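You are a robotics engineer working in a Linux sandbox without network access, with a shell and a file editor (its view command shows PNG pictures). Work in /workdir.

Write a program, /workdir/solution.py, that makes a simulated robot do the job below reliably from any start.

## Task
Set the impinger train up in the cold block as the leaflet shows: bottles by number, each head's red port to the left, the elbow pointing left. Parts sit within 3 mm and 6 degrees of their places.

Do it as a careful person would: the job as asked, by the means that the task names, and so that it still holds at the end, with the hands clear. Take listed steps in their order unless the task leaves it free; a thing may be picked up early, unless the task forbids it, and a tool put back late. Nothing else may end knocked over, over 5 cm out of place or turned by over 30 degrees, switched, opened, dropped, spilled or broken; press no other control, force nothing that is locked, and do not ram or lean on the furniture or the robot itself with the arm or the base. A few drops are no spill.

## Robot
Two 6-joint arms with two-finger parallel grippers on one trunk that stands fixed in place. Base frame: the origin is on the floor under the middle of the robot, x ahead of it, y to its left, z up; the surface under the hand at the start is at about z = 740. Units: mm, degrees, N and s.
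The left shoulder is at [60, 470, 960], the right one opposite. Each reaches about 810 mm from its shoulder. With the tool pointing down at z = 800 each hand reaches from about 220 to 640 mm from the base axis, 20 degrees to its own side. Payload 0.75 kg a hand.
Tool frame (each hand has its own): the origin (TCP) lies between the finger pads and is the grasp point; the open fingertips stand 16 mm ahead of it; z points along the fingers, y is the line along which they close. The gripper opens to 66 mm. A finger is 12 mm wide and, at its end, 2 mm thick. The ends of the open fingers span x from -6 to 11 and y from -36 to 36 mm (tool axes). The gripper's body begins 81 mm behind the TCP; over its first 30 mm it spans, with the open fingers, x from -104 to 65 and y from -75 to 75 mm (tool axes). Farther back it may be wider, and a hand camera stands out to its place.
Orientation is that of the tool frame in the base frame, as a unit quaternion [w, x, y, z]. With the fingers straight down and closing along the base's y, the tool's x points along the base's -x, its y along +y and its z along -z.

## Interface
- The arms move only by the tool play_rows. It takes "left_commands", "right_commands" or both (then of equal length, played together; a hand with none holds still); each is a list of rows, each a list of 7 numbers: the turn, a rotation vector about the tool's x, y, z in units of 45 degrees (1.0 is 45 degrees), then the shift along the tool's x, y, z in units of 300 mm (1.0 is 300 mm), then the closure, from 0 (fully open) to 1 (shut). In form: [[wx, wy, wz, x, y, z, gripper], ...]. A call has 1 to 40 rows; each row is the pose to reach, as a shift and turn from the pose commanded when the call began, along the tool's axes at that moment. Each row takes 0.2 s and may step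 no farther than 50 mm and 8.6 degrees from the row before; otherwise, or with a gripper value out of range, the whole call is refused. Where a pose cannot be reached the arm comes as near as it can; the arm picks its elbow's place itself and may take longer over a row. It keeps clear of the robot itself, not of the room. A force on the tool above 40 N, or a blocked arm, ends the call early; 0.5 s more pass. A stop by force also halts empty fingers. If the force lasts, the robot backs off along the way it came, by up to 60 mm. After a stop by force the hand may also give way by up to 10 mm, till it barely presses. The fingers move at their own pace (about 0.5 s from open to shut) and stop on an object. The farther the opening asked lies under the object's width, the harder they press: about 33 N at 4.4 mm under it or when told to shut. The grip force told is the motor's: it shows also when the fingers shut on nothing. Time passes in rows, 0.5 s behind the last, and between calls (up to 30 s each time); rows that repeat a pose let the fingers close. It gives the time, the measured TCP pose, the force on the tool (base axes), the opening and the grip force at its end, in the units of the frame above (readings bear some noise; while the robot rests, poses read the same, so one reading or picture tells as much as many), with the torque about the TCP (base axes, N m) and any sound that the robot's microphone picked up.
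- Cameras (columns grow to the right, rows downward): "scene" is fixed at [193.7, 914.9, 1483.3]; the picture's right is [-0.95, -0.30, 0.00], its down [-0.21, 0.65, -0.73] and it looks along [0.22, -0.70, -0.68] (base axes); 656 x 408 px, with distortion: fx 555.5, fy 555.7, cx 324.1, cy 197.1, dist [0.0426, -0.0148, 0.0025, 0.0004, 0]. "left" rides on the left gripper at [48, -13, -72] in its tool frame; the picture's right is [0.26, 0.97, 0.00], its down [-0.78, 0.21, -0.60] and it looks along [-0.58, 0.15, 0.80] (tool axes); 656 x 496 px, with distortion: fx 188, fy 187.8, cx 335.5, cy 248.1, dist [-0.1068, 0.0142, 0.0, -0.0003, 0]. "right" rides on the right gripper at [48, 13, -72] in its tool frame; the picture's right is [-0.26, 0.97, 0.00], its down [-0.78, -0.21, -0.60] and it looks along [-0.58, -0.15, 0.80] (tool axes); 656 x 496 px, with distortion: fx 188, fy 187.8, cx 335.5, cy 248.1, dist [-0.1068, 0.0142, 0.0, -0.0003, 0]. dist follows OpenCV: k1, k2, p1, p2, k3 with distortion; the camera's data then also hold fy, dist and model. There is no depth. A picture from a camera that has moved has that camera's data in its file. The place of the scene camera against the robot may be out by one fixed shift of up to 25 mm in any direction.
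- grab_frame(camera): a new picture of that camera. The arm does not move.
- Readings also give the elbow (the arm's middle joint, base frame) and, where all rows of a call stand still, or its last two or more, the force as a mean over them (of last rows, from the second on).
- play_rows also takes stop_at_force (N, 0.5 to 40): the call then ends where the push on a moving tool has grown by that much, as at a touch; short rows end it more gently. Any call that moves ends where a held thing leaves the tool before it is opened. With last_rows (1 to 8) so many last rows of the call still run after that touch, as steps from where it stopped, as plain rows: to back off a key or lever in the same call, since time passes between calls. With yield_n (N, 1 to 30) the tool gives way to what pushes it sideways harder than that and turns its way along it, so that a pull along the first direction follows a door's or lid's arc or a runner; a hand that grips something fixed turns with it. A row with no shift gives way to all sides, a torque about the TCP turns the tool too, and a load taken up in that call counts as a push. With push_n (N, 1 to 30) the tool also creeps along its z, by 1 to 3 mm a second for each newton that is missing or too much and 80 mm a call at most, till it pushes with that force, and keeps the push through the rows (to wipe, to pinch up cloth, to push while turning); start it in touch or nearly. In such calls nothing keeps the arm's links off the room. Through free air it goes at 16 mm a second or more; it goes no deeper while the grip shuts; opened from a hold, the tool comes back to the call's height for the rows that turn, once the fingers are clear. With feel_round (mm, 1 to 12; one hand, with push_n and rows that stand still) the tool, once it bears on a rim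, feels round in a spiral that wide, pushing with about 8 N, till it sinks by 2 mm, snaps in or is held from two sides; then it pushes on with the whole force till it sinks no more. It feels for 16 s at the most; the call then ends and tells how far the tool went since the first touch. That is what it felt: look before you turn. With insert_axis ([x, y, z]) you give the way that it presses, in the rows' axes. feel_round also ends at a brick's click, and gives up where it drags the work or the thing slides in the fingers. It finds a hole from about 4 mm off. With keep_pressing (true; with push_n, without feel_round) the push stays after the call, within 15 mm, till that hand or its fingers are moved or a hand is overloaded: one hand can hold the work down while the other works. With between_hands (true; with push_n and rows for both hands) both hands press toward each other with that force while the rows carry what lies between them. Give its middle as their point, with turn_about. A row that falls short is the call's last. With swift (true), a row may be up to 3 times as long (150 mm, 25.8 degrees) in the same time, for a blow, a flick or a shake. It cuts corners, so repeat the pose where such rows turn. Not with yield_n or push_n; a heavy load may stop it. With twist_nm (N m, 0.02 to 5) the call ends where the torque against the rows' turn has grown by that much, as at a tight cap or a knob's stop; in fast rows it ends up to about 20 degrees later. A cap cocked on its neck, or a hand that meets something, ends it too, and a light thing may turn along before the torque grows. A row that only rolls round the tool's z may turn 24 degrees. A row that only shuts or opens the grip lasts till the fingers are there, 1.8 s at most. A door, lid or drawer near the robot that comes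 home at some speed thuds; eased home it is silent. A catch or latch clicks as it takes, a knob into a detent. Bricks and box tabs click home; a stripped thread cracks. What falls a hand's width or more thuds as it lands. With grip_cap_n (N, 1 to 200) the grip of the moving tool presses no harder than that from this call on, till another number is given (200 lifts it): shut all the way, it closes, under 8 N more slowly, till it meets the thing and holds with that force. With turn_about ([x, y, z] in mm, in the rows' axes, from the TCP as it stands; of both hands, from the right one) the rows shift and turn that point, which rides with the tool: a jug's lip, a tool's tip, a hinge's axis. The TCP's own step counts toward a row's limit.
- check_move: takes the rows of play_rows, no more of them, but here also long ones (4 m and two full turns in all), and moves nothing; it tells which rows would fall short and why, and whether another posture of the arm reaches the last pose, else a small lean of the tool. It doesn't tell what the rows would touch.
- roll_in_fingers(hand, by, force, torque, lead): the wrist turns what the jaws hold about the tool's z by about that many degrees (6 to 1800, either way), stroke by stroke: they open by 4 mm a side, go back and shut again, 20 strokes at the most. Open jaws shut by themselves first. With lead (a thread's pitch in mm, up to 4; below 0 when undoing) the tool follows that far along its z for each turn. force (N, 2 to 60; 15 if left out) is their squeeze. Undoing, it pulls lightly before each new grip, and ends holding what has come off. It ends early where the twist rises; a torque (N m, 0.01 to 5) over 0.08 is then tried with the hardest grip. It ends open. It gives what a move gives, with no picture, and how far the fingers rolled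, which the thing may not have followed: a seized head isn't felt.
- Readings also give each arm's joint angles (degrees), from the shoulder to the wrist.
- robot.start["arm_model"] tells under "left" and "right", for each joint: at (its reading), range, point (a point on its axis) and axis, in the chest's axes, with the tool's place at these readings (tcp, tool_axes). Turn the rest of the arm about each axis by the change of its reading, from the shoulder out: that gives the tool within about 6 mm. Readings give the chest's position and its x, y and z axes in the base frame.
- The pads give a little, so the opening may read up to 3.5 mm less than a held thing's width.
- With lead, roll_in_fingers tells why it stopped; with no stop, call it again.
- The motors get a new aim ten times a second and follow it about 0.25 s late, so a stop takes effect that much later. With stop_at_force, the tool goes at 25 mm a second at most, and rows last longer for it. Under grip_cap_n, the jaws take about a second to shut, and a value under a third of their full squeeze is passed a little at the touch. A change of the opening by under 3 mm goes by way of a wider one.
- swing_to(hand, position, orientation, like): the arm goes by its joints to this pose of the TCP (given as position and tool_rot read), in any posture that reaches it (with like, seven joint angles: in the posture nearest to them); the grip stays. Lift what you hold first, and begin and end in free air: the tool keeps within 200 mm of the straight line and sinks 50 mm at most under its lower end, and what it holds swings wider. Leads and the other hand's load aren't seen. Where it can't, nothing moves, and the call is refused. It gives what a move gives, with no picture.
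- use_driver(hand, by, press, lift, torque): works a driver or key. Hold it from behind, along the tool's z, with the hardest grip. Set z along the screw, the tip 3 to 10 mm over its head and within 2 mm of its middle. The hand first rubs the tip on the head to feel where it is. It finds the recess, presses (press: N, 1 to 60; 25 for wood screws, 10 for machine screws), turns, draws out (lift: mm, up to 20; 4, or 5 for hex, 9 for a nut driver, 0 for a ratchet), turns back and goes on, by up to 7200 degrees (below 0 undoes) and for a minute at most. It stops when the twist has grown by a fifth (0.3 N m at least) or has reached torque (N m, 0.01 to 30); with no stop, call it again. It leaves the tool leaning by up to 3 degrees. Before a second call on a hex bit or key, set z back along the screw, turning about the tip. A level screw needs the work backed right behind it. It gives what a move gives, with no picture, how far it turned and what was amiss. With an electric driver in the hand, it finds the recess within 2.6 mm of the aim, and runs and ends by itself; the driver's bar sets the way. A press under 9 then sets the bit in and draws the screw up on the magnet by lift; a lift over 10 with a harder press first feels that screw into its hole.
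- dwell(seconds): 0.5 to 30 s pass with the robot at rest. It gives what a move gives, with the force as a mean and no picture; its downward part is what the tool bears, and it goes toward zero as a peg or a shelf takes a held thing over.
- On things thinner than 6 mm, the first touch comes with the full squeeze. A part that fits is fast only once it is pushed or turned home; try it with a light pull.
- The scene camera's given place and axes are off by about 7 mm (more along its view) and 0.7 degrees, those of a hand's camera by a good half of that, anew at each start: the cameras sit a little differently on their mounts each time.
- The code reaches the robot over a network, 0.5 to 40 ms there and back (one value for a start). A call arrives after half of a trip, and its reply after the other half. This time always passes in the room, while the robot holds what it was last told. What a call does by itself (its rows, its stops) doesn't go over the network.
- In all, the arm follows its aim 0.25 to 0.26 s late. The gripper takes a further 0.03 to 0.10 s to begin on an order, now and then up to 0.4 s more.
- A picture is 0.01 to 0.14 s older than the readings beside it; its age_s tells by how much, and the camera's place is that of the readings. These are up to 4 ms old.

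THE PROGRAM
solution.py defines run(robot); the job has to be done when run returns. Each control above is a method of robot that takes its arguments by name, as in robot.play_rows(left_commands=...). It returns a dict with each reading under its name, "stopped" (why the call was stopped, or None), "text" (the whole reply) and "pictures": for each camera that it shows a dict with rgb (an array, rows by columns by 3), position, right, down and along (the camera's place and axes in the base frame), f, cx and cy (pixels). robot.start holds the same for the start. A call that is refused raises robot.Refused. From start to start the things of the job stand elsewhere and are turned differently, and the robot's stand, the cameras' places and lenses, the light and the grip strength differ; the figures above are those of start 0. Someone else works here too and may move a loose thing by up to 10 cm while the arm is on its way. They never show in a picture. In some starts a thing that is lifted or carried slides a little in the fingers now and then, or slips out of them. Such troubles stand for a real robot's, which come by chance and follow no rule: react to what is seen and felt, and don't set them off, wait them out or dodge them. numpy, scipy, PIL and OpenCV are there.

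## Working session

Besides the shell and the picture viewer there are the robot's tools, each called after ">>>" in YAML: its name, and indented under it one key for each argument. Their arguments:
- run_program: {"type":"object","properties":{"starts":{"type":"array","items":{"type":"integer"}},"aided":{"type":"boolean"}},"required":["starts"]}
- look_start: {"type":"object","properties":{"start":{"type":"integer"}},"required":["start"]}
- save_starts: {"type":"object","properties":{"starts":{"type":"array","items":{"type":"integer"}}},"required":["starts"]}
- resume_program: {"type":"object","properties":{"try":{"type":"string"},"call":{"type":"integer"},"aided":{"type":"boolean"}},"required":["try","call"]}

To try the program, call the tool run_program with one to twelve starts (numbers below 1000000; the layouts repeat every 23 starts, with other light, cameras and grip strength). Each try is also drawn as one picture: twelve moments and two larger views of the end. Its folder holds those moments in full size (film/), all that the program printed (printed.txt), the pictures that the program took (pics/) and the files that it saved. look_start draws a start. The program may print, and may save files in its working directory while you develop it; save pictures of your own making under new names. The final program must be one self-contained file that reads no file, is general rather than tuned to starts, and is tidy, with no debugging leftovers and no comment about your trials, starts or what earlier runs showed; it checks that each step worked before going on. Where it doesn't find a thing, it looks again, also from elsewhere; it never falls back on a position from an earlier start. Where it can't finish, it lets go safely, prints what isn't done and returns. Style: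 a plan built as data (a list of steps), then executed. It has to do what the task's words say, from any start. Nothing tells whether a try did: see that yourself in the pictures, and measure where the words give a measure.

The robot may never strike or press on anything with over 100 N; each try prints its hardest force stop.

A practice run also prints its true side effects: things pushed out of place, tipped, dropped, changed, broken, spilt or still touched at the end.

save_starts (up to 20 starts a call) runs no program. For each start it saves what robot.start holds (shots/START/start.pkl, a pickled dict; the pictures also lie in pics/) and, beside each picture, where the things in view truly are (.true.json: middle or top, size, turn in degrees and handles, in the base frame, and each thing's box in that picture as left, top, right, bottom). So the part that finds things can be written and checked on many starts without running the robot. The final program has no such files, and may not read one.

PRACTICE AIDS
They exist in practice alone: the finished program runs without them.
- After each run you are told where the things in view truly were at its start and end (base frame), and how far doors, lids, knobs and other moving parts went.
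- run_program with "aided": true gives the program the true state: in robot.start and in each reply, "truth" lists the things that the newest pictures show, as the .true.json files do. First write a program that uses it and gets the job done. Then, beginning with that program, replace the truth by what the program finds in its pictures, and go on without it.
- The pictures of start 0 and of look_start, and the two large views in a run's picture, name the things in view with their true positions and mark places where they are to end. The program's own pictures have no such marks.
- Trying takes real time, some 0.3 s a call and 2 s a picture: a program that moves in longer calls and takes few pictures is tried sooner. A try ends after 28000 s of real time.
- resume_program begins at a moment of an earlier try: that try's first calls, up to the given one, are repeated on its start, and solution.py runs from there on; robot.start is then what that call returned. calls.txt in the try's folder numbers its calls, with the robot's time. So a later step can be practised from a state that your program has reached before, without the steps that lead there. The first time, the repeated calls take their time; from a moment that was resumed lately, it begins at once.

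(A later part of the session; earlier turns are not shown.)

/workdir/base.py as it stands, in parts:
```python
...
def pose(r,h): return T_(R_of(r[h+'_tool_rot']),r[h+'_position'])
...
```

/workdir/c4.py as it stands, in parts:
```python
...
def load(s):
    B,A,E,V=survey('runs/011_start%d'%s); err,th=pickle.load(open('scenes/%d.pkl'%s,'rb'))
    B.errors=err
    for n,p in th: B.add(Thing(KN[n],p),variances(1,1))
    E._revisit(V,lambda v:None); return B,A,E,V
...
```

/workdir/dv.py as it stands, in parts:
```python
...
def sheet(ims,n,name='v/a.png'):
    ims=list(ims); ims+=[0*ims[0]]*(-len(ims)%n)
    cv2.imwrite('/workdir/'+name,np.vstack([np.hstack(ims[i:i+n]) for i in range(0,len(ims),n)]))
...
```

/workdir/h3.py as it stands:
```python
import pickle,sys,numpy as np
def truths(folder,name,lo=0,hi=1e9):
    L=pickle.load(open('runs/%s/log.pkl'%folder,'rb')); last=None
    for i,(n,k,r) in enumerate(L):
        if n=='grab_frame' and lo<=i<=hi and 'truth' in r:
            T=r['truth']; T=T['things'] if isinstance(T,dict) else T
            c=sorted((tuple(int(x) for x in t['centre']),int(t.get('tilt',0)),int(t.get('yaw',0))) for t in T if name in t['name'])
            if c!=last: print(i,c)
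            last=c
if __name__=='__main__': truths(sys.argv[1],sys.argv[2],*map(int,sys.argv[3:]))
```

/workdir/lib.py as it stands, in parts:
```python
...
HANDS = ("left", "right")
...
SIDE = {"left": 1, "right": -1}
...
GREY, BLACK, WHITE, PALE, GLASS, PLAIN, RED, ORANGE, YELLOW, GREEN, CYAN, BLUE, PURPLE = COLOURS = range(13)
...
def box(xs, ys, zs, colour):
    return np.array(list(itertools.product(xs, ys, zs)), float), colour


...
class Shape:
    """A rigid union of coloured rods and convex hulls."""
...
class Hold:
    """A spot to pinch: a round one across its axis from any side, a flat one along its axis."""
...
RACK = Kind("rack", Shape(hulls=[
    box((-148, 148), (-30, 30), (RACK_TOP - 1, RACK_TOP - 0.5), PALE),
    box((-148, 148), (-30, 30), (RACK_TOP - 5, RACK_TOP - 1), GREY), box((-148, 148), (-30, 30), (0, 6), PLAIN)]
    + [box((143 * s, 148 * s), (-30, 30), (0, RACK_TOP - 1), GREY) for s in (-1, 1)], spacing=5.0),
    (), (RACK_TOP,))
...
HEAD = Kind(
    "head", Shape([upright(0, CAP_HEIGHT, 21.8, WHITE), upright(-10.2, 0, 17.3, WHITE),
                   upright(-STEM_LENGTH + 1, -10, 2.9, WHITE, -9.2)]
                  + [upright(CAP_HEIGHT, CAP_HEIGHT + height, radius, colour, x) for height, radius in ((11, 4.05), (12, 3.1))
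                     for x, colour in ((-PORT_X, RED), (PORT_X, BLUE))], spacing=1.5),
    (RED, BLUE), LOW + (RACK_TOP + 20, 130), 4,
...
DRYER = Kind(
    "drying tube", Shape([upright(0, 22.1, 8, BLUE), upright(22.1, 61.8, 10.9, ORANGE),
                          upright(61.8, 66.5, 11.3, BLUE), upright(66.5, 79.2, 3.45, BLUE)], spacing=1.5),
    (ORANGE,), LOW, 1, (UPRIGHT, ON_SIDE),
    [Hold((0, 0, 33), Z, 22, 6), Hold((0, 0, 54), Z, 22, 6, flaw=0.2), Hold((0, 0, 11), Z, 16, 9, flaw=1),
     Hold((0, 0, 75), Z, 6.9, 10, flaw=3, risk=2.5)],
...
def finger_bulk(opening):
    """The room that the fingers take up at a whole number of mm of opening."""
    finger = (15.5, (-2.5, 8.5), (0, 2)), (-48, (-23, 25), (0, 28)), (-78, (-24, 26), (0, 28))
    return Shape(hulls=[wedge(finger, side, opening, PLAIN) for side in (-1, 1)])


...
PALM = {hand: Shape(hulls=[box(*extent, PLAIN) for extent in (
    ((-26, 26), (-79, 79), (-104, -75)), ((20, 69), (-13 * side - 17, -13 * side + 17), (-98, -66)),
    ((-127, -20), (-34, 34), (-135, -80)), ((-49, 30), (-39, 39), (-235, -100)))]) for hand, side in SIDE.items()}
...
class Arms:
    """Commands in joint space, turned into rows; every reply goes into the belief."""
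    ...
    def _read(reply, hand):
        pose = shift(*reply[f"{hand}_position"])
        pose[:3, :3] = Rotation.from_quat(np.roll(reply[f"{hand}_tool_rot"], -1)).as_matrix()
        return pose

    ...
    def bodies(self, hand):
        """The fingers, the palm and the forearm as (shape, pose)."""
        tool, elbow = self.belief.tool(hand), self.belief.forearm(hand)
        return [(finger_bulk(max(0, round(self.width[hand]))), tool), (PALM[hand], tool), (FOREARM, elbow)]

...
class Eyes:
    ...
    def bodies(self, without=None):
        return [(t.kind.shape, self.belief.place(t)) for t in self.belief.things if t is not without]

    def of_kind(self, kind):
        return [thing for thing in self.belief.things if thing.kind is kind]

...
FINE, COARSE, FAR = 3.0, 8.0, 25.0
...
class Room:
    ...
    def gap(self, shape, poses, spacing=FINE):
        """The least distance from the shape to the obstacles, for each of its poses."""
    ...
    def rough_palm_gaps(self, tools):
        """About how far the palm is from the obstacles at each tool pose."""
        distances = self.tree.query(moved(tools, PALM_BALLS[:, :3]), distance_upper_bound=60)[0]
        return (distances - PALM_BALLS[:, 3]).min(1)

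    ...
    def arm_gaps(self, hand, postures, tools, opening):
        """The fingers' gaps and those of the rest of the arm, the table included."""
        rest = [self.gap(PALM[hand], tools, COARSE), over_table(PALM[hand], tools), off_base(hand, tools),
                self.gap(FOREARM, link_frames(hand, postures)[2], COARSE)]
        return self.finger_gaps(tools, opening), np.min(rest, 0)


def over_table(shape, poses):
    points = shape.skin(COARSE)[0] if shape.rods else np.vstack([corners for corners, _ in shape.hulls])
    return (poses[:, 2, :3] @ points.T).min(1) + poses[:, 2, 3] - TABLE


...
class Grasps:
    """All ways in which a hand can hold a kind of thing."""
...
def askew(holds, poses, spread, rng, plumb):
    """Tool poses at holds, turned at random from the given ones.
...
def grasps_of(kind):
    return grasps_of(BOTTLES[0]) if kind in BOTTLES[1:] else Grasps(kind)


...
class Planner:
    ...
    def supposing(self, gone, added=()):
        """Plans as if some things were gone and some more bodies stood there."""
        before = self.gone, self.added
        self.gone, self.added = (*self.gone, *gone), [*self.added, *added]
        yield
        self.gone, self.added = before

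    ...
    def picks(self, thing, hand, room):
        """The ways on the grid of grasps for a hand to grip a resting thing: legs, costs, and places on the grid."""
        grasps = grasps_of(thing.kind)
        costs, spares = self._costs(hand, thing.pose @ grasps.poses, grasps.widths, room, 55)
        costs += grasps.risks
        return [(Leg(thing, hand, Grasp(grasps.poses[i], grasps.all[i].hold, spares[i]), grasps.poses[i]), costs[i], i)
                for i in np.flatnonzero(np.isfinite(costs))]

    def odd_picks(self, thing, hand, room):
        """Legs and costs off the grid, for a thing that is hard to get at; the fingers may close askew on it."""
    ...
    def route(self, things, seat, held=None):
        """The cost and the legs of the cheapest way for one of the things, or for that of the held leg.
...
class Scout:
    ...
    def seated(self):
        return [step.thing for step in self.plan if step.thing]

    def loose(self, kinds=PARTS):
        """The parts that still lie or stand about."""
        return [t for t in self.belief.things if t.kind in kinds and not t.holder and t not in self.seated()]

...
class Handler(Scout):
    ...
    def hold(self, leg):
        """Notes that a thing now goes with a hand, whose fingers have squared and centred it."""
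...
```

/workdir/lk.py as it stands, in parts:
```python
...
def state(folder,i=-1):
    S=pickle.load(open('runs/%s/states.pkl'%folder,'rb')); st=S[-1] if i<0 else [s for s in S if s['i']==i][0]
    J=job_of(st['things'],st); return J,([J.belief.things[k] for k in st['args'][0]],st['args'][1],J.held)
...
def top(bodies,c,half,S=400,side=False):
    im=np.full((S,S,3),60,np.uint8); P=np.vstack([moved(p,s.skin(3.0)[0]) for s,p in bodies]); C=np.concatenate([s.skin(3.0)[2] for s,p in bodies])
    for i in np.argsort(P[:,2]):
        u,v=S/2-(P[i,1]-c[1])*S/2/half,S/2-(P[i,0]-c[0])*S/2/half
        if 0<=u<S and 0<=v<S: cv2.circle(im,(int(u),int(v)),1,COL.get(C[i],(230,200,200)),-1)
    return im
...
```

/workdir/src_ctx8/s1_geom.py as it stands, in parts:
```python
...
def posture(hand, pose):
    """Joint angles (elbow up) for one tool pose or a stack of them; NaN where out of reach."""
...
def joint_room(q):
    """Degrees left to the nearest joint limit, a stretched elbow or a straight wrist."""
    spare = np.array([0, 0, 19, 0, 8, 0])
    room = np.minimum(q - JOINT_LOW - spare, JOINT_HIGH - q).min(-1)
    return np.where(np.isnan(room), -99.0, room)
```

```bash
cd /workdir && export OMP_NUM_THREADS=1 && python - <<'E'
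from lk import *
L=pickle.load(open('runs/029_start16/log.pkl','rb'))
for i,(n,k,r) in enumerate(L):
    if r.get('stopped'):
        h='right' if 'right hand' in r['stopped'] else 'left'; T=Arms._read(r,h)
        print(i,h,T[:3,3].round(),'z',T[:3,2].round(2),'x',T[:3,0].round(2),r[h+'_contact_force'],r[h+'_elbow'])
E
python - <<'E'
import cv2
im=cv2.imread('/workdir/runs/029_start16/film.png'); print(im.shape)
E
ls runs/029_start16/film | head -30; cat src/s90_room.py | sed -n 1,75p
```

```text
414 right [ 531. -738.  832.] z [ 0.07  0.09 -0.99] x [-0.69  0.72  0.01] [-2.2, 0.2, 1.7] [276.3, -604.7, 1133.5]
416 right [ 535. -740.  828.] z [ 0.17  0.22 -0.96] x [-0.77  0.63  0.01] [3.3, -3.6, 0.0] [269.5, -619.4, 1122.7]
418 right [ 522. -721.  819.] z [-0.15 -0.06 -0.99] x [-0.89 -0.43  0.16] [-2.4, 2.5, 6.1] [299.0, -584.4, 1113.5]
615 right [ 531. -742.  832.] z [ 0.07  0.06 -1.  ] x [-0.7   0.72 -0.01] [-3.1, 0.7, 0.9] [277.8, -604.9, 1129.9]
617 right [ 535. -746.  825.] z [ 0.18  0.21 -0.96] x [-0.78  0.63 -0.  ] [4.8, -3.7, 0.0] [273.1, -622.5, 1119.0]
619 right [ 522. -726.  818.] z [-0.14 -0.06 -0.99] x [-0.89 -0.43  0.16] [-3.7, 2.0, 5.0] [298.0, -588.0, 1115.9]
818 right [ 531. -741.  837.] z [ 0.01 -0.04 -1.  ] x [-0.72  0.69 -0.04] [-5.3, 2.6, -1.2] [281.6, -589.8, 1131.2]
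820 right [ 536. -742.  830.] z [ 0.14  0.17 -0.97] x [-0.8   0.6  -0.01] [1.2, -0.9, 4.3] [274.2, -615.6, 1122.4]
822 right [ 525. -721.  822.] z [-0.15 -0.09 -0.98] x [-0.88 -0.44  0.18] [-0.7, -0.1, 5.1] [300.0, -580.6, 1116.2]
1021 right [ 531. -743.  837.] z [ 0.02 -0.07 -1.  ] x [-0.73  0.68 -0.06] [-1.6, 1.0, 0.4] [281.3, -592.4, 1134.3]
1023 right [ 535. -745.  831.] z [ 0.14  0.13 -0.98] x [-0.79  0.61 -0.03] [0.4, -1.3, 4.9] [273.6, -613.8, 1125.9]
1025 right [ 523. -730.  825.] z [-0.17 -0.16 -0.97] x [-0.82 -0.53  0.23] [-2.9, 2.8, 3.7] [299.3, -582.5, 1118.4]
(1000, 1280, 3)
00_0s.png
01_78s.png
02_154s.png
03_260s.png
04_409s.png
05_641s.png
06_900s.png
07_1172s.png
08_1453s.png
09_1799s.png
10_2221s.png
11_2602s.png


# ---------------------------------------------------------------- room to move

FINE, COARSE, FAR = 3.0, 8.0, 25.0
STAND_EDGE = (190.0, 845.0)    # x and z of the top front edge of the robot's stand


class Room:
    """Obstacles as points on their skins. Gaps to them count up to FAR."""

    def __init__(self, bodies):
        self.points = {spacing: np.vstack([np.zeros((0, 3))] + [
            moved(pose, shape.skin(spacing if shape.size < 120 or spacing == COARSE else 5.0)[0])
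            for shape, pose in bodies]) for spacing in (FINE, COARSE)}

    def tree(self):
        return KDTree(self.points[COARSE])

    def gap(self, shape, poses, spacing=FINE):
        """The least distance from the shape to the obstacles, for each of its poses."""
        points, gaps = self.points[spacing], np.full(len(poses), FAR)
        if len(poses):
            centres = moved(poses, shape.middle[None])[:, 0]
            reach, half = shape.size + FAR, shape.high - shape.middle + FAR
            points = points[((points > centres.min(0) - reach) & (points < centres.max(0) + reach)).all(1)]
            for i, pose in enumerate(inverse(poses)):
                local = moved(pose, points)
                beyond = np.abs(local - shape.middle) > half
                near = local[~(beyond[:, 0] | beyond[:, 1] | beyond[:, 2])]
                if len(near):
                    gaps[i] = min(FAR, shape.distance(near).min())
        return gaps

    def rough_palm_gaps(self, tools):
        """About how far the palm is from the obstacles at each tool pose."""
        distances = self.tree.query(moved(tools, PALM_BALLS[:, :3]), distance_upper_bound=60)[0]
        return (distances - PALM_BALLS[:, 3]).min(1)

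    def finger_gaps(self, tools, opening):
        fingers = finger_bulk(round(opening))
        return np.minimum(self.gap(fingers, tools), over_table(fingers, tools) + 4)

    def arm_gaps(self, hand, postures, tools, opening):
        """The fingers' gaps and those of the rest of the arm, the table included."""
        rest = [self.gap(PALM[hand], tools, COARSE), over_table(PALM[hand], tools), off_base(hand, tools),
                self.gap(FOREARM, link_frames(hand, postures)[2], COARSE)]
        return self.finger_gaps(tools, opening), np.min(rest, 0)


def over_table(shape, poses):
    points = shape.skin(COARSE)[0] if shape.rods else np.vstack([corners for corners, _ in shape.hulls])
    return (poses[:, 2, :3] @ points.T).min(1) + poses[:, 2, 3] - TABLE


def off_base(hand, tools):
    """How far a hand keeps from the foot of its own arm and from the stand that bears it."""
    points = moved(tools, PALM[hand].skin(40.0)[0])
    foot, stand = points - SHOULDER[hand], points[..., ::2] - STAND_EDGE
    return np.minimum(np.maximum(norm(foot[..., :2], axis=-1) - 125, foot[..., 2] - 70), stand.max(-1)).min(1)


def strain(postures):
    """The cost of coming near the joints' limits."""
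    room = joint_room(postures)
    return np.where(room < 1, np.inf, 3 * np.maximum(1 - room / 18, 0) ** 2)


def tightness(gaps, scale):
    """The cost of a gap to an obstacle."""
    return np.where(gaps < -4, np.inf, 4 * np.exp(-np.maximum(gaps, -4) / scale))


# ---------------------------------------------------------------- grasps
```

```bash
cd /workdir && export OMP_NUM_THREADS=1 && python - <<'E'
import cv2,glob
ims=[cv2.imread('start0/pics/000_scene.png'),cv2.imread('runs/029_start16/film/06_900s.png')]
f=sorted(glob.glob('runs/029_start16/pics/4[01]*_right.png')); print(f)
ims=[cv2.resize(i,(656,408)) for i in ims]+[cv2.resize(cv2.imread(x),(540,408)) for x in f[-2:]]
cv2.imwrite('v/a.png',cv2.vconcat([cv2.hconcat([ims[0],ims[2]]),cv2.hconcat([ims[1],ims[3]])]))
E
```

```text
['runs/029_start16/pics/417_right.png', 'runs/029_start16/pics/419_right.png']
```

View /workdir/v/a.png

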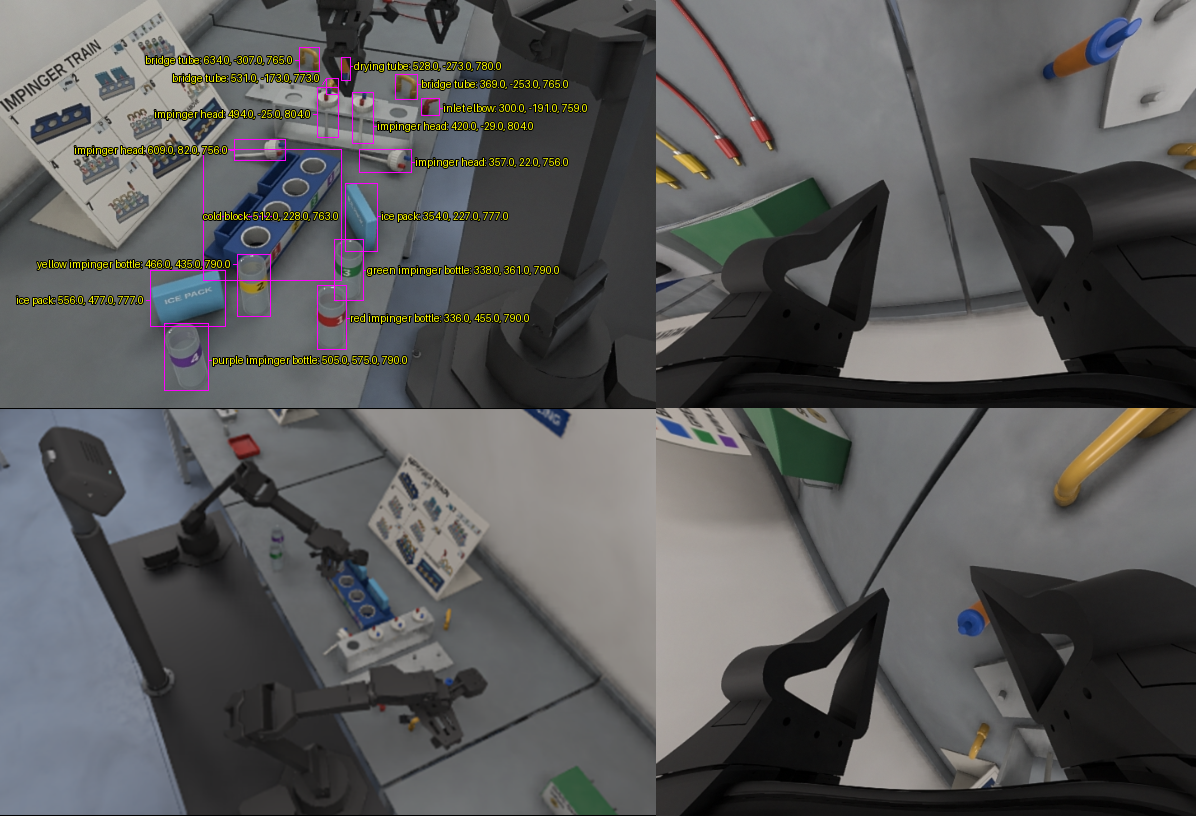

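```bash
cd /workdir && export OMP_NUM_THREADS=1 && head -8 runs/029_start10/diary.txt | cut -c1-150; awk '/head onto bottle 4/{f=1} f' runs/029_start10/diary.txt | grep -v "  trim" | cut -c1-170 | head -34; python h3.py 029_start10 head 380 460
```

```text
   0.0 #0 swing left
   2.1 #1 swing right
  44.6 #28 lacking ['bottle 3', 'head']
  44.6 #28 search ['bottle 3', 'head']
  84.7 #35 lacking ['bottle 3', 'head']
 116.8 #43 lacking ['bottle 3', 'head']
 148.7 #51 lacking ['bottle 3']
 186.4 #59 lacking ['bottle 3']
 676.0 #347 ===== head onto bottle 4 cpu 102
 676.0 #347 search ['head']
 699.9 #355 lacking ['head']
 733.5 #363 lacking ['head']
 766.7 #371 lacking []
 766.7 #371 route 7.3 left h0 o58 > right h0 o58 [706. 160. 790.] tilt 83 pitch 55 skew 0 [ 0.  0. 55.]
 785.6 #374   look head:NO0.06/233(0.0,0.0)
 785.6 #374 TROUBLE in do the head is not to be seen where it was
 787.1 #375 ===== head onto bottle 4 cpu 129
 787.1 #375 confirm head
 790.8 #377   look head:NO0.05/236(0.0,0.0)
 795.7 #379   look colk:0.90/62(0.7,0.1) head:NO0.21/270(0.0,0.0)
 798.8 #381   look colk:0.94/84(2.4,0.3) head:NO0.05/247(0.0,0.0)
 798.8 #381 LOSE head
 798.8 #381 search ['head']
 812.0 #387 lacking ['head']
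 852.9 #411 lacking ['head']
 873.9 #417 lacking ['head']
 897.2 #424 lacking ['head']
 925.8 #432 lacking []
 925.8 #432 route NONE
 925.8 #432 confirm head
 951.3 #435   look colk:1.00/34(0.8,0.2) head:0.86/243(1.4,0.4)
 959.8 #437   look colk:0.97/102(0.6,0.1) head:NO0.27/29(0.0,0.0) head:0.93/256(0.8,0.3)
 959.8 #437 TROUBLE in do found no way to bring the head to its place
 959.8 #437 ===== head onto bottle 4 cpu 170
 959.8 #437 route NONE
 959.8 #437 confirm head
 974.5 #439   look colk:0.91/34(0.1,0.1) head:0.86/243(0.6,0.1)
 983.1 #441   look colk:0.95/106(0.6,0.1) head:NO0.17/36(0.0,0.0) head:0.93/258(0.3,0.2)
 983.1 #441 TROUBLE in do found no way to bring the head to its place
 983.1 #441 ===== head onto bottle 4 cpu 177
 983.1 #441 confirm head
 989.3 #443   look colk:0.98/83(1.0,0.1) head:0.98/106(0.2,0.2)
381 [((407, 59, 822), 0, -98), ((416, 129, 822), 0, -97), ((424, 199, 822), 0, -97), ((626, -52, 756), 79, 70)]
```

```bash
cd /workdir && export OMP_NUM_THREADS=1 && sed -n 75,200p src/s90_room.py; cat > w9.py <<'E'
from lk import *
J,(things,seat,held)=state('029_start10')
p=things[0]; print(p.pose.round(2)); P=J.planner
ims=[top(J.eyes.bodies(),(520,0),260,500)]; sheet(ims,1)
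for gone in ([],J.seated(),J.loose([DRYER]),J.seated()+J.loose([DRYER]),J.eyes.of_kind(RACK)):
  with P.supposing(gone):
    room=P.room([p])
    print([t.kind.name for t in gone],[(h,len(P.picks(p,h,room)),len(P.odd_picks(p,h,room))) for h in HANDS],P.route([p],None)[0],P.route([p],seat)[0])
E
python w9.py
```

```text
# ---------------------------------------------------------------- grasps

SQUEEZE = 1.1                  # how far closed fingers may seem to reach into what they hold
WIDE, NARROW = 14.0, 7.0       # by how much the fingers open beyond the width of what they take


@dataclass(eq=False)
class Grasp:
    pose: np.ndarray           # of the tool in the thing's frame
    hold: Hold
    spare: float = WIDE

    @property
    def opening(self):
        return min(self.hold.width + self.spare, OPENING)


class Grasps:
    """All ways in which a hand can hold a kind of thing."""

    def __init__(self, kind):
        self.all, margins, skin = [], [], Room([(kind.shape, np.eye(4))])
        for hold in kind.holds:
            frame = shift(*hold.point)
            frame[:3, :3] = frame_along(hold.axis)
            closings = spin(2, np.arange(0, 360, 15)) if hold.round else spin(0, (90, -90))
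            poses = (frame @ closings)[:, None] @ spin(1, np.arange(0, 360, 15)) @ shift(-PAD_X, 0, -hold.depth)
            poses = poses.reshape(-1, 4, 4)
            poses = poses[skin.gap(finger_bulk(round(hold.width)), poses) > -SQUEEZE]
            poses = poses[skin.gap(finger_bulk(round(hold.width + NARROW)), poses @ shift(z=-12)) > 1.5]
            poses = poses[np.minimum(*(skin.gap(PALM[hand], poses, COARSE) for hand in HANDS)) > 3]
            self.all += [Grasp(pose, hold) for pose in poses]
            margins += list(np.min([skin.gap(finger_bulk(round(hold.width + 3)), poses @ shift(x, 0, 1.5)) for x in (-1.5, 1.5)], 0))
        self.poses = np.array([grasp.pose for grasp in self.all])
        self.widths = np.array([grasp.hold.width for grasp in self.all])
        self.flaws = np.array([grasp.hold.flaw for grasp in self.all])
        self.risks = np.array([grasp.hold.risk for grasp in self.all]) + 1.5 * np.maximum(0.5 - np.array(margins), 0)
        tree = KDTree(self.poses.reshape(-1, 16))
        matches = [tree.query((spin(2, turn) @ self.poses).reshape(-1, 16)) for turn in kind.turns]
        self.twins = np.array([np.where(miss < 0.01, twin, np.arange(len(twin))) for miss, twin in matches])


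def squaring(holds, closing):
    """The turns (rotation vectors) that bring closing lines square to holds, all in the thing's frame."""
    axes, rounds = np.array([h.axis for h in holds]), np.array([h.round for h in holds])
    along_axis = (closing * axes).sum(1, keepdims=True) * axes
    square = np.where(rounds[:, None], closing - along_axis, along_axis)
    return unit(np.cross(closing, square)) * angle_between(closing, square)[:, None]


def askew(holds, poses, spread, rng, plumb):
    """Tool poses at holds, turned at random from the given ones.

    Returns them, what they become as the closing fingers square the thing, and their costs.
    A thing turns most readily about the plumb line, if that is given.
    """
    points, depths = np.array([h.point for h in holds]), np.array([h.depth for h in holds])
    slips = np.c_[rng.uniform(-3, 3, len(holds)), 0 * depths, rng.uniform(0, 1, len(holds)) ** 2 * (12 - depths)]
    turned = poses @ poses_of(np.c_[0 * slips, rng.normal(0, spread, slips.shape)])
    turned[:, :3, 3] = 0
    skews = squaring(holds, turned[:, :3, 1])
    swivel = np.abs(skews @ plumb)
    tilt = np.sqrt(np.maximum((skews ** 2).sum(1) - swivel ** 2, 0))
    turned = turned @ shifts(-slips - np.c_[0 * depths + PAD_X, 0 * depths, depths])
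    costs = np.where((swivel < 45) & (tilt < 20), swivel / 15 + (tilt / 9) ** 2 + norm(slips, axis=1) / 8, np.inf)
    return shifts(points) @ turned, shifts(points) @ poses_of(np.c_[0 * skews, skews]) @ turned, costs


def clear_of(itself, grasp, reach):
    """Whether a hand comes at a grasp without touching the thing, and then has it between the pads alone."""
    coming = reach @ shifts(np.outer((0, -12), Z))
    return (itself.gap(finger_bulk(round(grasp.opening)), coming).min() > 1.5
            and itself.gap(finger_bulk(round(grasp.hold.width)), grasp.pose[None])[0] > -SQUEEZE
            and min(itself.gap(PALM[hand], reach[None], COARSE)[0] for hand in HANDS) > 3)


# Balls (x, y, z, radius) that roughly fill a finger, with y counted from its pad, and the rest of a hand.
FINGER_BALLS = np.array([(3, 2, 11, 4), (3, 4, 0, 7), (2, 7, -14, 10), (1, 10, -30, 14), (1, 14, -52, 19)], float)
PALM_BALLS = np.array([(0, -55, -86, 24), (0, 0, -86, 24), (0, 55, -86, 24), (48, 0, -82, 21), (-50, 0, -107, 30),
                       (-97, 0, -107, 30), (-10, 0, -140, 38)], float)


def hand_balls(grasps):
    """Centres, in the thing's frame, and radii of the balls that fill the hand in each grasp."""
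    finger = FINGER_BALLS + np.array([(0, (g.hold.width + NARROW) / 2, 0, 0) for g in grasps])[:, None]
    balls = np.concatenate([finger, finger * (1, -1, 1, 1), np.tile(PALM_BALLS, (len(grasps), 1, 1))], 1)
    return moved(np.array([g.pose for g in grasps]), balls[..., :3]).astype(np.float32), balls[0, :, 3].astype(np.float32)


def rough_gaps(givers, takers):
    """About how far apart two hands are on one thing, for every pair of their grasps."""
    (first, radii), (second, _) = hand_balls(givers), hand_balls(takers)
    gaps = np.full((len(givers), len(takers)), FAR, np.float32)
    for i, j in itertools.product(range(len(radii)), repeat=2):
        square = (first[:, i] ** 2).sum(1)[:, None] + (second[:, j] ** 2).sum(1) - 2 * first[:, i] @ second[:, j].T
        gaps = np.minimum(gaps, np.sqrt(np.abs(square)) - radii[i] - radii[j])
    return gaps


@functools.lru_cache(maxsize=None)
def grasps_of(kind):
    return grasps_of(BOTTLES[0]) if kind in BOTTLES[1:] else Grasps(kind)


def offers(hand):
    """Tool poses in which a hand may hold a thing out to the other one."""
    places = [(x, y, z) for x, z in ((420, 900), (400, 1000)) for y in (-100, 0, 100)] + [(330, 0, 1000), (400, 0, 1070)]
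    poses = np.array([own_side(hand, *place, heading, pitch, roll) for place in places for heading in (-45, -70, -95)
                      for pitch in (15, 40, 65, 90) for roll in range(0, 360, 30)])
    return poses[joint_room(posture(hand, poses)) > 12]


OFFERS = {hand: offers(hand) for hand in HANDS}
[[  0.32  -0.25   0.91 646.97]
 [  0.93  -0.06  -0.35 -59.18]
 [  0.14   0.97   0.21 761.67]
 [  0.     0.     0.     1.  ]]
[] [('left', 0, 0), ('right', 0, 0)] inf inf
['ice pack', 'ice pack', 'bottle 1', 'bottle 2', 'bottle 3', 'bottle 4', 'head', 'head', 'head'] [('left', 0, 0), ('right', 0, 0)] inf inf
['drying tube'] [('left', 0, 0), ('right', 0, 0)] inf inf
['ice pack', 'ice pack', 'bottle 1', 'bottle 2', 'bottle 3', 'bottle 4', 'head', 'head', 'head', 'drying tube'] [('left', 0, 0), ('right', 0, 0)] inf inf
['rack'] [('left', 0, 0), ('right', 15, 40)] 3.7159695745029793 8.398265861243264
```

View /workdir/v/a.png

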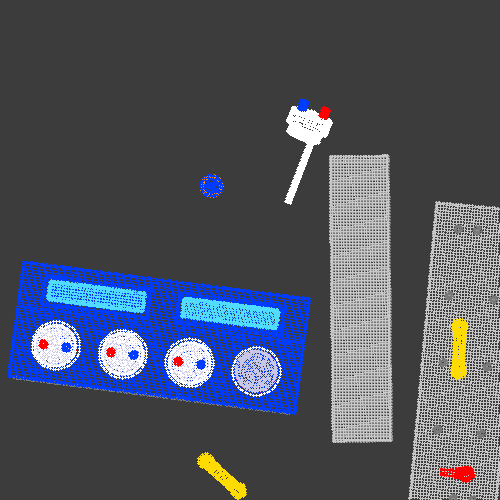

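```bash
cd /workdir && export OMP_NUM_THREADS=1 && sed -n 100,170p src/s1_geom.py; grep -n "def posture" -A22 src/s5_belief.py; cat > w9.py <<'E'
from lk import *
J,(things,seat,held)=state('029_start10')
p=things[0]; P=J.planner; room=P.room([p]); G=grasps_of(HEAD); rng=np.random.default_rng(0)
hand='right'
holds=[g.hold for g in G.all]*40; poses=np.tile(G.poses,(40,1,1))
R,S,C=askew(holds,poses,12,rng,p.pose[2,:3]); T=p.pose@R
q=J.belief.posture(hand,T); jr=joint_room(q)
ok=np.flatnonzero(np.isfinite(C)&(jr>-19)&(over_table(PALM[hand],T)>0)&(over_table(finger_bulk(20),T)>-5)&(room.rough_palm_gaps(T)>-12))
print(len(ok)); rows=[]
for i in ok[:3000]:
    f,r=room.arm_gaps(hand,q[i:i+1],T[i:i+1],holds[i].width+7); rows.append((min(f[0],r[0]),f[0],r[0],jr[i],i))
rows=np.array(rows)
for lo in (-19,-14,-9,-4,1):
    s=rows[rows[:,3]>lo]; s=s[np.argsort(-s[:,0])[:3]]
    for m,f,r,j,i in s:
        i=int(i); print(lo,'f %.0f r %.0f room %.0f'%(f,r,j),holds[i].point,q[i].round(),'z',T[i,:3,2].round(2),'skew %.1f'%C[i])
E
python w9.py
```

```text
def frame_along(axis):
    """A rotation whose z is the given axis."""
    z = unit(np.asarray(axis, float))
    x = unit(np.cross((0, 1, 0) if abs(z[1]) < 0.9 else (0, 0, 1), z))
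    return np.c_[x, np.cross(z, x), z]


# ---------------------------------------------------------------- the arms' kinematics

HANDS = ("left", "right")
OTHER = {"left": "right", "right": "left"}
SIDE = {"left": 1, "right": -1}
SHOULDER = {hand: np.array([60.0, 470.0 * SIDE[hand], 960.0]) for hand in HANDS}
JOINT_AXES = (2, 1, 1, 2, 1, 2)
LINKS = (shift(), shift(), shift(59.55, 0, 300), shift(z=200), shift(z=100), shift(z=70))
WRIST_TO_TCP = 199.75
JOINT_LOW = np.array([-100.0, -104, 2, -175, 0, -175])
JOINT_HIGH = np.array([100.0, 70, 178, 175, 126, 175])
POINTING_DOWN = spin(1, 180)


def joint_signs(hand):
    return np.array([-SIDE[hand] if axis == 2 else 1 for axis in JOINT_AXES])


def link_frames(hand, q):
    """The six joints' frames and the tool's, for one posture or a stack of them."""
    angles = np.asarray(q) * joint_signs(hand)
    frames, pose = [], shift(*SHOULDER[hand])
    for j, axis in enumerate(JOINT_AXES):
        pose = pose @ LINKS[j] @ spin(axis, angles[..., j])
        frames.append(pose)
    return frames + [pose @ shift(z=WRIST_TO_TCP - 70)]


def tool_pose(hand, q):
    return link_frames(hand, q)[-1]


def jacobian(hand, q, point):
    """Shift of a point riding with the tool, and the tool's turn, per degree of each joint."""
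    frames = link_frames(hand, q)
    axes = np.array([f[:3, a] for f, a in zip(frames, JOINT_AXES)]) * joint_signs(hand)[:, None]
    levers = point - np.array([f[:3, 3] for f in frames[:6]])
    return np.c_[np.cross(axes, levers) * RAD, axes].T


def posture(hand, pose):
    """Joint angles (elbow up) for one tool pose or a stack of them; NaN where out of reach."""
    wrist = pose[..., :3, 3] - WRIST_TO_TCP * pose[..., :3, 2] - SHOULDER[hand]
    upper, crank = np.hypot(59.55, 300), np.arctan2(59.55, 300)
    heading = np.degrees(np.arctan2(wrist[..., 1], wrist[..., 0]))
    with np.errstate(invalid="ignore"):
        bend = np.arccos(((wrist ** 2).sum(-1) - upper ** 2 - 300 ** 2) / (600 * upper))
    lean = np.arctan2(np.hypot(wrist[..., 0], wrist[..., 1]), wrist[..., 2])
    shoulder = np.degrees(lean - np.arctan2(300 * np.sin(bend), upper + 300 * np.cos(bend)) - crank)
    elbow = np.degrees(bend + crank)
    m = spin(1, -shoulder - elbow) @ spin(2, -heading) @ pose
    wrist_angles = np.degrees([np.arctan2(m[..., 1, 2], m[..., 0, 2]),
                               np.arccos(np.clip(m[..., 2, 2], -1, 1)),
                               np.arctan2(m[..., 2, 1], -m[..., 2, 0])])
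    return np.stack([heading, shoulder, elbow, *wrist_angles], -1) * joint_signs(hand)


def joint_room(q):
    """Degrees left to the nearest joint limit, a stretched elbow or a straight wrist."""
    spare = np.array([0, 0, 19, 0, 8, 0])
    room = np.minimum(q - JOINT_LOW - spare, JOINT_HIGH - q).min(-1)
    return np.where(np.isnan(room), -99.0, room)
56:    def posture(self, hand, pose):
57-        """The readings at which the tool truly has a pose."""
58-        return posture(hand, shift(*-self.errors[hand][self.BASE]) @ pose) - self._joint_error(hand)
59-
60-    def forearm(self, hand, q=None):
61-        return link_frames(hand, (self.reading[hand] if q is None else q) + self._joint_error(hand))[2]
62-
63-    def jacobian(self, hand, point):
64-        return jacobian(hand, self.reading[hand] + self._joint_error(hand), point)
65-
66-    def mount(self, hand):
67-        return CAMERA_MOUNT[hand] @ pose_of(self.errors[hand][self.MOUNT])
68-
69-    def camera(self, hand):
70-        return self.tool(hand) @ self.mount(hand)
71-
72-    def _tool_slope(self, hand):
73-        """The tool's twist about the base's origin per unit of every unknown."""
74-        slope, first = np.zeros((6, len(self.cov))), self.first[hand]
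75-        slope[:, first + self.OFFSET] = slope[:, first + self.PLAY] = self.jacobian(hand, np.zeros(3))
76-        slope[:3, first + self.BASE] = np.eye(3)
77-        return slope
78-
212
-19 f 5 r -3 room -6 (-9.2, 0, -45) [ 49.  76.  30. -49.  56. 104.] z [ 0.71 -0.14 -0.69] skew 1.0
-19 f 4 r -4 room -6 (-9.2, 0, -45) [ 50.  76.  31. -54.  56. 100.] z [ 0.75 -0.16 -0.64] skew 0.5
-19 f 7 r -4 room -5 (-9.2, 0, -45) [ 50.  75.  34. -57.  55. 104.] z [ 0.77 -0.16 -0.61] skew 0.6
-14 f 5 r -3 room -6 (-9.2, 0, -45) [ 49.  76.  30. -49.  56. 104.] z [ 0.71 -0.14 -0.69] skew 1.0
-14 f 4 r -4 room -6 (-9.2, 0, -45) [ 50.  76.  31. -54.  56. 100.] z [ 0.75 -0.16 -0.64] skew 0.5
-14 f 7 r -4 room -5 (-9.2, 0, -45) [ 50.  75.  34. -57.  55. 104.] z [ 0.77 -0.16 -0.61] skew 0.6
-9 f 5 r -3 room -6 (-9.2, 0, -45) [ 49.  76.  30. -49.  56. 104.] z [ 0.71 -0.14 -0.69] skew 1.0
-9 f 4 r -4 room -6 (-9.2, 0, -45) [ 50.  76.  31. -54.  56. 100.] z [ 0.75 -0.16 -0.64] skew 0.5
-9 f 7 r -4 room -5 (-9.2, 0, -45) [ 50.  75.  34. -57.  55. 104.] z [ 0.77 -0.16 -0.61] skew 0.6
-4 f 4 r -6 room -1 (-9.2, 0, -45) [ 50.  71.  45. -66.  47. 111.] z [ 0.81 -0.1  -0.57] skew 0.3
-4 f 5 r -6 room -1 (-9.2, 0, -45) [ 49.  71.  44. -61.  47.  96.] z [ 0.78 -0.09 -0.62] skew 0.7
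-4 f 4 r -7 room 1 (-9.2, 0, -45) [ 48.  69.  46. -56.  44.  97.] z [ 0.75 -0.04 -0.66] skew 0.7
1 f 4 r -7 room 1 (-9.2, 0, -45) [ 48.  69.  46. -56.  44.  97.] z [ 0.75 -0.04 -0.66] skew 0.7
1 f 3 r -9 room 2 (-9.2, 0, -45) [ 47.  68.  46. -49.  42. 109.] z [ 0.7  -0.01 -0.71] skew 1.1
1 f 4 r -9 room 2 (-9.2, 0, -45) [ 47.  68.  46. -53.  44. 104.] z [ 0.73 -0.04 -0.68] skew 0.5
```

```bash
cd /workdir && export OMP_NUM_THREADS=1 && awk '/elbow onto/{f=1} f' runs/029_start9/diary.txt | cut -c1-190 | grep -v "sink\|  line\|press" | head -64; python h3.py 029_start9 dry 500 600
```

```text
 834.8 #479 ===== elbow onto head 1 cpu 77
 834.8 #479 route 10.9 right h0 o29 > left h2 o21 [ 343. -319.  747.] tilt 88 pitch 14 skew 0 [ 0.  0. 55.]
 846.5 #483   look colk:0.90/31(0.4,0.1) elbw:0.99/113(5.1,1.8)
 848.2 #484   trim 0 [-1.6  0.4 -1.2] -> [-1.6  0.4 -1.2] 0.1 deg across 1.2
 848.2 #485   look colk:0.97/60(0.1,0.0) elbw:0.99/114(0.2,0.4)
 849.6 #486   trim 0 [-0.5  0.7 -1.1] -> [-0.5  0.7 -1.1] 0.4 deg across 0.9
 852.4 #487   shut 15.3 15.1
 854.1 #489   look *elbw:0.99/76(2.4,12.3) colk:?1.00/8(0.0,0.0)
 854.1 #489 route 9.4 right h0 o29 > left h2 o21
 862.2 #491   look *elbw:0.97/87(0.3,1.1) pegd:NO0.28/54(0.0,0.0) colk:?0.83/6(0.0,0.0)
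 868.9 #494   look colk:1.00/36(1.2,0.2) *elbw:0.89/83(2.3,0.6)
 870.5 #495   trim 0 [-0.6 -0.1  0.4] -> [-0.6 -0.1  0.4] 0.6 deg across 0.6
 870.5 #496   look colk:?1.00/20(0.0,0.0) *elbw:0.94/77(1.2,0.9)
 873.8 #498   trim 1 [-0.2 -1.2  2.3] -> [ 0.  -0.9  1.8] 0.5 deg across 0.8
 875.7 #499   shut 6.7 5.3
 878.7 #502   look *elbw:0.97/78(0.8,1.2) colk:?1.00/15(0.0,0.0)
 878.7 #502 route 4.0 left h2 o21
 893.7 #505   look *elbw:0.75/87(6.2,9.0) head:?0.61/78(0.0,0.0)
 895.5 #506   trim 0 [-0.3 -0.6  2.5] -> [-0.3 -0.6  2.5] 0.5 deg across 0.8
 895.5 #507   look *elbw:0.69/91(1.3,0.9) head:NO0.31/101(0.0,0.0)
 895.5 #507 TROUBLE in do the head is not to be seen where it was
 900.2 #510   shut 0 5.4
 900.2 #511   look *elbw:0.79/87(0.5,1.7)
 900.2 #511 ===== elbow onto head 1 cpu 81
 900.2 #511 route 4.6 left h2 o21
 902.3 #513   look *elbw:0.84/87(0.7,1.0) head:?0.51/64(0.0,0.0)
 907.6 #516   trim 2 [0.8 2.4 0.4] -> [0.5 1.2 0.8] 0.1 deg across 1.3
 907.6 #517   look *elbw:0.68/87(0.4,0.3) head:NO0.37/102(0.0,0.0)
 907.6 #517 TROUBLE in do the head is not to be seen where it was
 912.0 #520   shut 0 5.4
 912.0 #521   look *elbw:0.81/86(0.4,0.9)
 912.0 #521 ===== elbow onto head 1 cpu 82
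 912.0 #521 route 4.5 left h2 o21
 913.8 #523   look *elbw:0.80/86(0.2,0.3) head:?0.48/88(0.0,0.0)
 921.0 #527   trim 3 [0.6 2.1 0.7] -> [-0.3  1.2  1.1] 0.1 deg across 1.3
 921.0 #528   look *elbw:0.68/85(0.3,0.3) head:?0.43/103(0.0,0.0)
 921.0 #528   push_home pitch 99 q [  23.   50.   90.  122.   77. -160.]
 931.1 #533   trim 5 [0.6 1.2 0.8] -> [0.8 0.3 1.6] 0.9 deg across 0.7
 935.8 #538   look *elbw:0.76/72(0.2,0.6) head:0.85/80(0.4,0.3)
 939.3 #541   look colk:?1.00/6(0.0,0.0) elbw:0.90/101(2.7,2.2)
 939.3 #541   SEAT [3.7 0.1 1.6] 1.7 deg
 939.3 #541 confirm elbow
 945.5 #543   look colk:1.00/81(0.4,0.1) elbw:0.66/70(3.1,1.2)
 949.3 #545   look colk:0.94/143(1.2,0.1) elbw:0.83/59(0.4,1.2)
 953.8 #547   look colk:0.99/95(0.4,0.1) elbw:0.98/99(0.1,0.3)
 953.8 #547 ===== drying tube onto head 4 cpu 85
 953.8 #547 route 8.1 right h3 o21 [ 695. -209.  741.] tilt 0 pitch 35 skew 1 [ 0.  0. 55.]
 967.0 #551   look colk:1.00/32(0.4,0.0) drye:0.95/170(0.3,0.1)
 968.6 #552   trim 0 [ 0.3 -0.7  1.9] -> [ 0.3 -0.7  1.9] 0.3 deg across 0.9
 968.6 #553   look colk:1.00/26(0.0,0.0) drye:0.95/176(0.1,0.1)
 977.6 #558   trim 4 [ 1.  -0.3  2.1] -> [1.2 1.  2.3] 0.3 deg across 1.1
 980.9 #559   shut 6.9 0.0
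 982.2 #560 TROUBLE in do the drying tube has escaped the fingers
 984.3 #561 ===== drying tube onto head 4 cpu 87
 984.3 #561 confirm drying tube
 986.1 #563   look colk:?1.00/19(0.0,0.0) drye:NO0.29/125(0.0,0.0)
 990.9 #565   look colk:1.00/72(0.4,0.0) drye:NO0.00/70(0.0,0.0)
 996.6 #567   look colk:0.72/79(1.6,0.2) head:NO0.23/26(0.0,0.0) drye:NO0.29/138(0.0,0.0)
 996.6 #567 LOSE drying tube
 996.6 #567 search ['drying tube']
1010.6 #573 lacking []
1010.6 #573 route NONE
1010.6 #573 confirm drying tube
1016.1 #575   look drye:0.83/196(0.2,0.1)
502 [((693, -204, 780), 0, -171)]
563 [((742, -167, 751), 89, -127)]
```

```bash
cd /workdir && export OMP_NUM_THREADS=1 && cat > w9.py <<'E'
from lk import *
EXT=lambda side:(((-26, 26), (-79, 79), (-104, -75)), ((20, 69), (-13 * side - 17, -13 * side + 17), (-98, -66)),((-127, -20), (-34, 34), (-135, -80)), ((-49, 30), (-39, 39), (-235, -100)))
def study(J,p,holdpts,hand='right'):
    P=J.planner; room=P.room([p]); G=Grasps(p.kind); rng=np.random.default_rng(0)
    parts=[Shape(hulls=[box(*e,PLAIN)]) for e in EXT(SIDE[hand])]
    for pt in holdpts:
        own=[g for g in G.all if g.hold.point==pt]; n=60000//len(own)
        holds=[g.hold for g in own]*n; poses=np.tile(np.array([g.pose for g in own]),(n,1,1))
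        R,S,C=askew(holds,poses,8,rng,p.pose[2,:3]*(p.pose[2,2]<.5)); T=p.pose@R
        q=J.belief.posture(hand,T); jr=joint_room(q)
        ok=np.flatnonzero((C<2)&(jr>1)&(over_table(PALM[hand],T)>0)&(over_table(finger_bulk(20),T)>-5)); ok=ok[np.argsort(-room.rough_palm_gaps(T[ok]))[:500]]
        if not len(ok): print(pt,'none'); continue
        f,r=room.arm_gaps(hand,q[ok],T[ok],holds[0].width+7)
        for k in np.argsort(-np.minimum(f,r))[:2]:
            i=ok[k]; print(pt,'f %.0f r %.0f room %.0f'%(f[k],r[k],jr[i]),q[i].round(),'z',T[i,:3,2].round(2),'x',T[i,:3,0].round(2),'skew %.1f'%C[i],[room.gap(s,T[i:i+1],COARSE)[0].round() for s in parts])
J,(things,seat,held)=state('029_start10'); study(J,things[0],[(-9.2,0,-45),(0,0,10)])
DRYER.holds=DRYER.holds+[Hold((0,0,63),Z,22.5,9)]
J,(things,seat,held)=state('029_start9',547); study(J,things[0],[(0,0,54),(0,0,63),(0,0,75)])
sheet([top(J.eyes.bodies(),(600,-200),230,460)],1)
E
python w9.py; python - <<'E'
import cv2
a=cv2.imread('/workdir/v/a.png'); b=cv2.imread('/workdir/start0/pics/000_scene.png')
import glob
f=sorted(glob.glob('/workdir/runs/029_start9/film/*.png')); print(f[-3:])
c=cv2.imread(f[-2]); print(c.shape)
cv2.imwrite('/workdir/v/a.png',cv2.hconcat([a,cv2.resize(c,(int(c.shape[1]*460/c.shape[0]),460))]))
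E
```

```text
(-9.2, 0, -45) f 6 r -7 room 3 [ 49.  67.  52. -68.  41. 107.] z [ 0.81 -0.03 -0.58] x [-0.56  0.24 -0.79] skew 1.0 [np.float64(-6.0), np.float64(12.0), np.float64(-7.0), np.float64(-7.0)]
(-9.2, 0, -45) f 7 r -7 room 2 [ 49.  68.  49. -64.  43. 108.] z [ 0.79 -0.05 -0.61] x [-0.56  0.34 -0.76] skew 0.5 [np.float64(-5.0), np.float64(12.0), np.float64(-7.0), np.float64(-6.0)]
(0, 0, 10) f -14 r -13 room 5 [ 36.  65.  50. -17.  19.  67.] z [ 0.63  0.34 -0.7 ] x [-0.76  0.44 -0.48] skew 0.5 [np.float64(-13.0), np.float64(-4.0), np.float64(-6.0), np.float64(-12.0)]
(0, 0, 10) f -14 r -14 room 5 [ 35.  65.  49. -13.  20.  69.] z [ 0.62  0.34 -0.7 ] x [-0.75  0.52 -0.41] skew 0.5 [np.float64(-14.0), np.float64(-6.0), np.float64(-7.0), np.float64(-11.0)]
(0, 0, 54) f 5 r 5 room 2 [24. 68. 29. -5. 58.  5.] z [ 0.43  0.11 -0.9 ] x [-0.84 -0.32 -0.44] skew 0.8 [np.float64(24.0), np.float64(5.0), np.float64(25.0), np.float64(25.0)]
(0, 0, 54) f 4 r 7 room 6 [ 26.  64.  38. -15.  50.   9.] z [ 0.51  0.04 -0.86] x [-0.79 -0.37 -0.49] skew 1.5 [np.float64(14.0), np.float64(7.0), np.float64(25.0), np.float64(20.0)]
(0, 0, 63) f 10 r 11 room 4 [25. 66. 30. -9. 57. 11.] z [ 0.46  0.07 -0.89] x [-0.85 -0.26 -0.46] skew 0.5 [np.float64(25.0), np.float64(11.0), np.float64(25.0), np.float64(25.0)]
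(0, 0, 63) f 13 r 10 room 3 [25. 67. 28. -7. 58.  2.] z [ 0.45  0.09 -0.89] x [-0.81 -0.39 -0.44] skew 0.6 [np.float64(22.0), np.float64(10.0), np.float64(25.0), np.float64(25.0)]
(0, 0, 75) f 21 r 20 room 1 [24. 69. 23. -4. 63. -1.] z [ 0.42  0.11 -0.9 ] x [-0.82 -0.39 -0.42] skew 0.3 [np.float64(22.0), np.float64(20.0), np.float64(25.0), np.float64(25.0)]
(0, 0, 75) f 23 r 19 room 3 [25. 67. 26. -9. 61.  3.] z [ 0.45  0.07 -0.89] x [-0.81 -0.39 -0.44] skew 0.9 [np.float64(22.0), np.float64(19.0), np.float64(25.0), np.float64(25.0)]
['/workdir/runs/029_start9/film/09_824s.png', '/workdir/runs/029_start9/film/10_914s.png', '/workdir/runs/029_start9/film/11_1063s.png']
(400, 640, 3)
```

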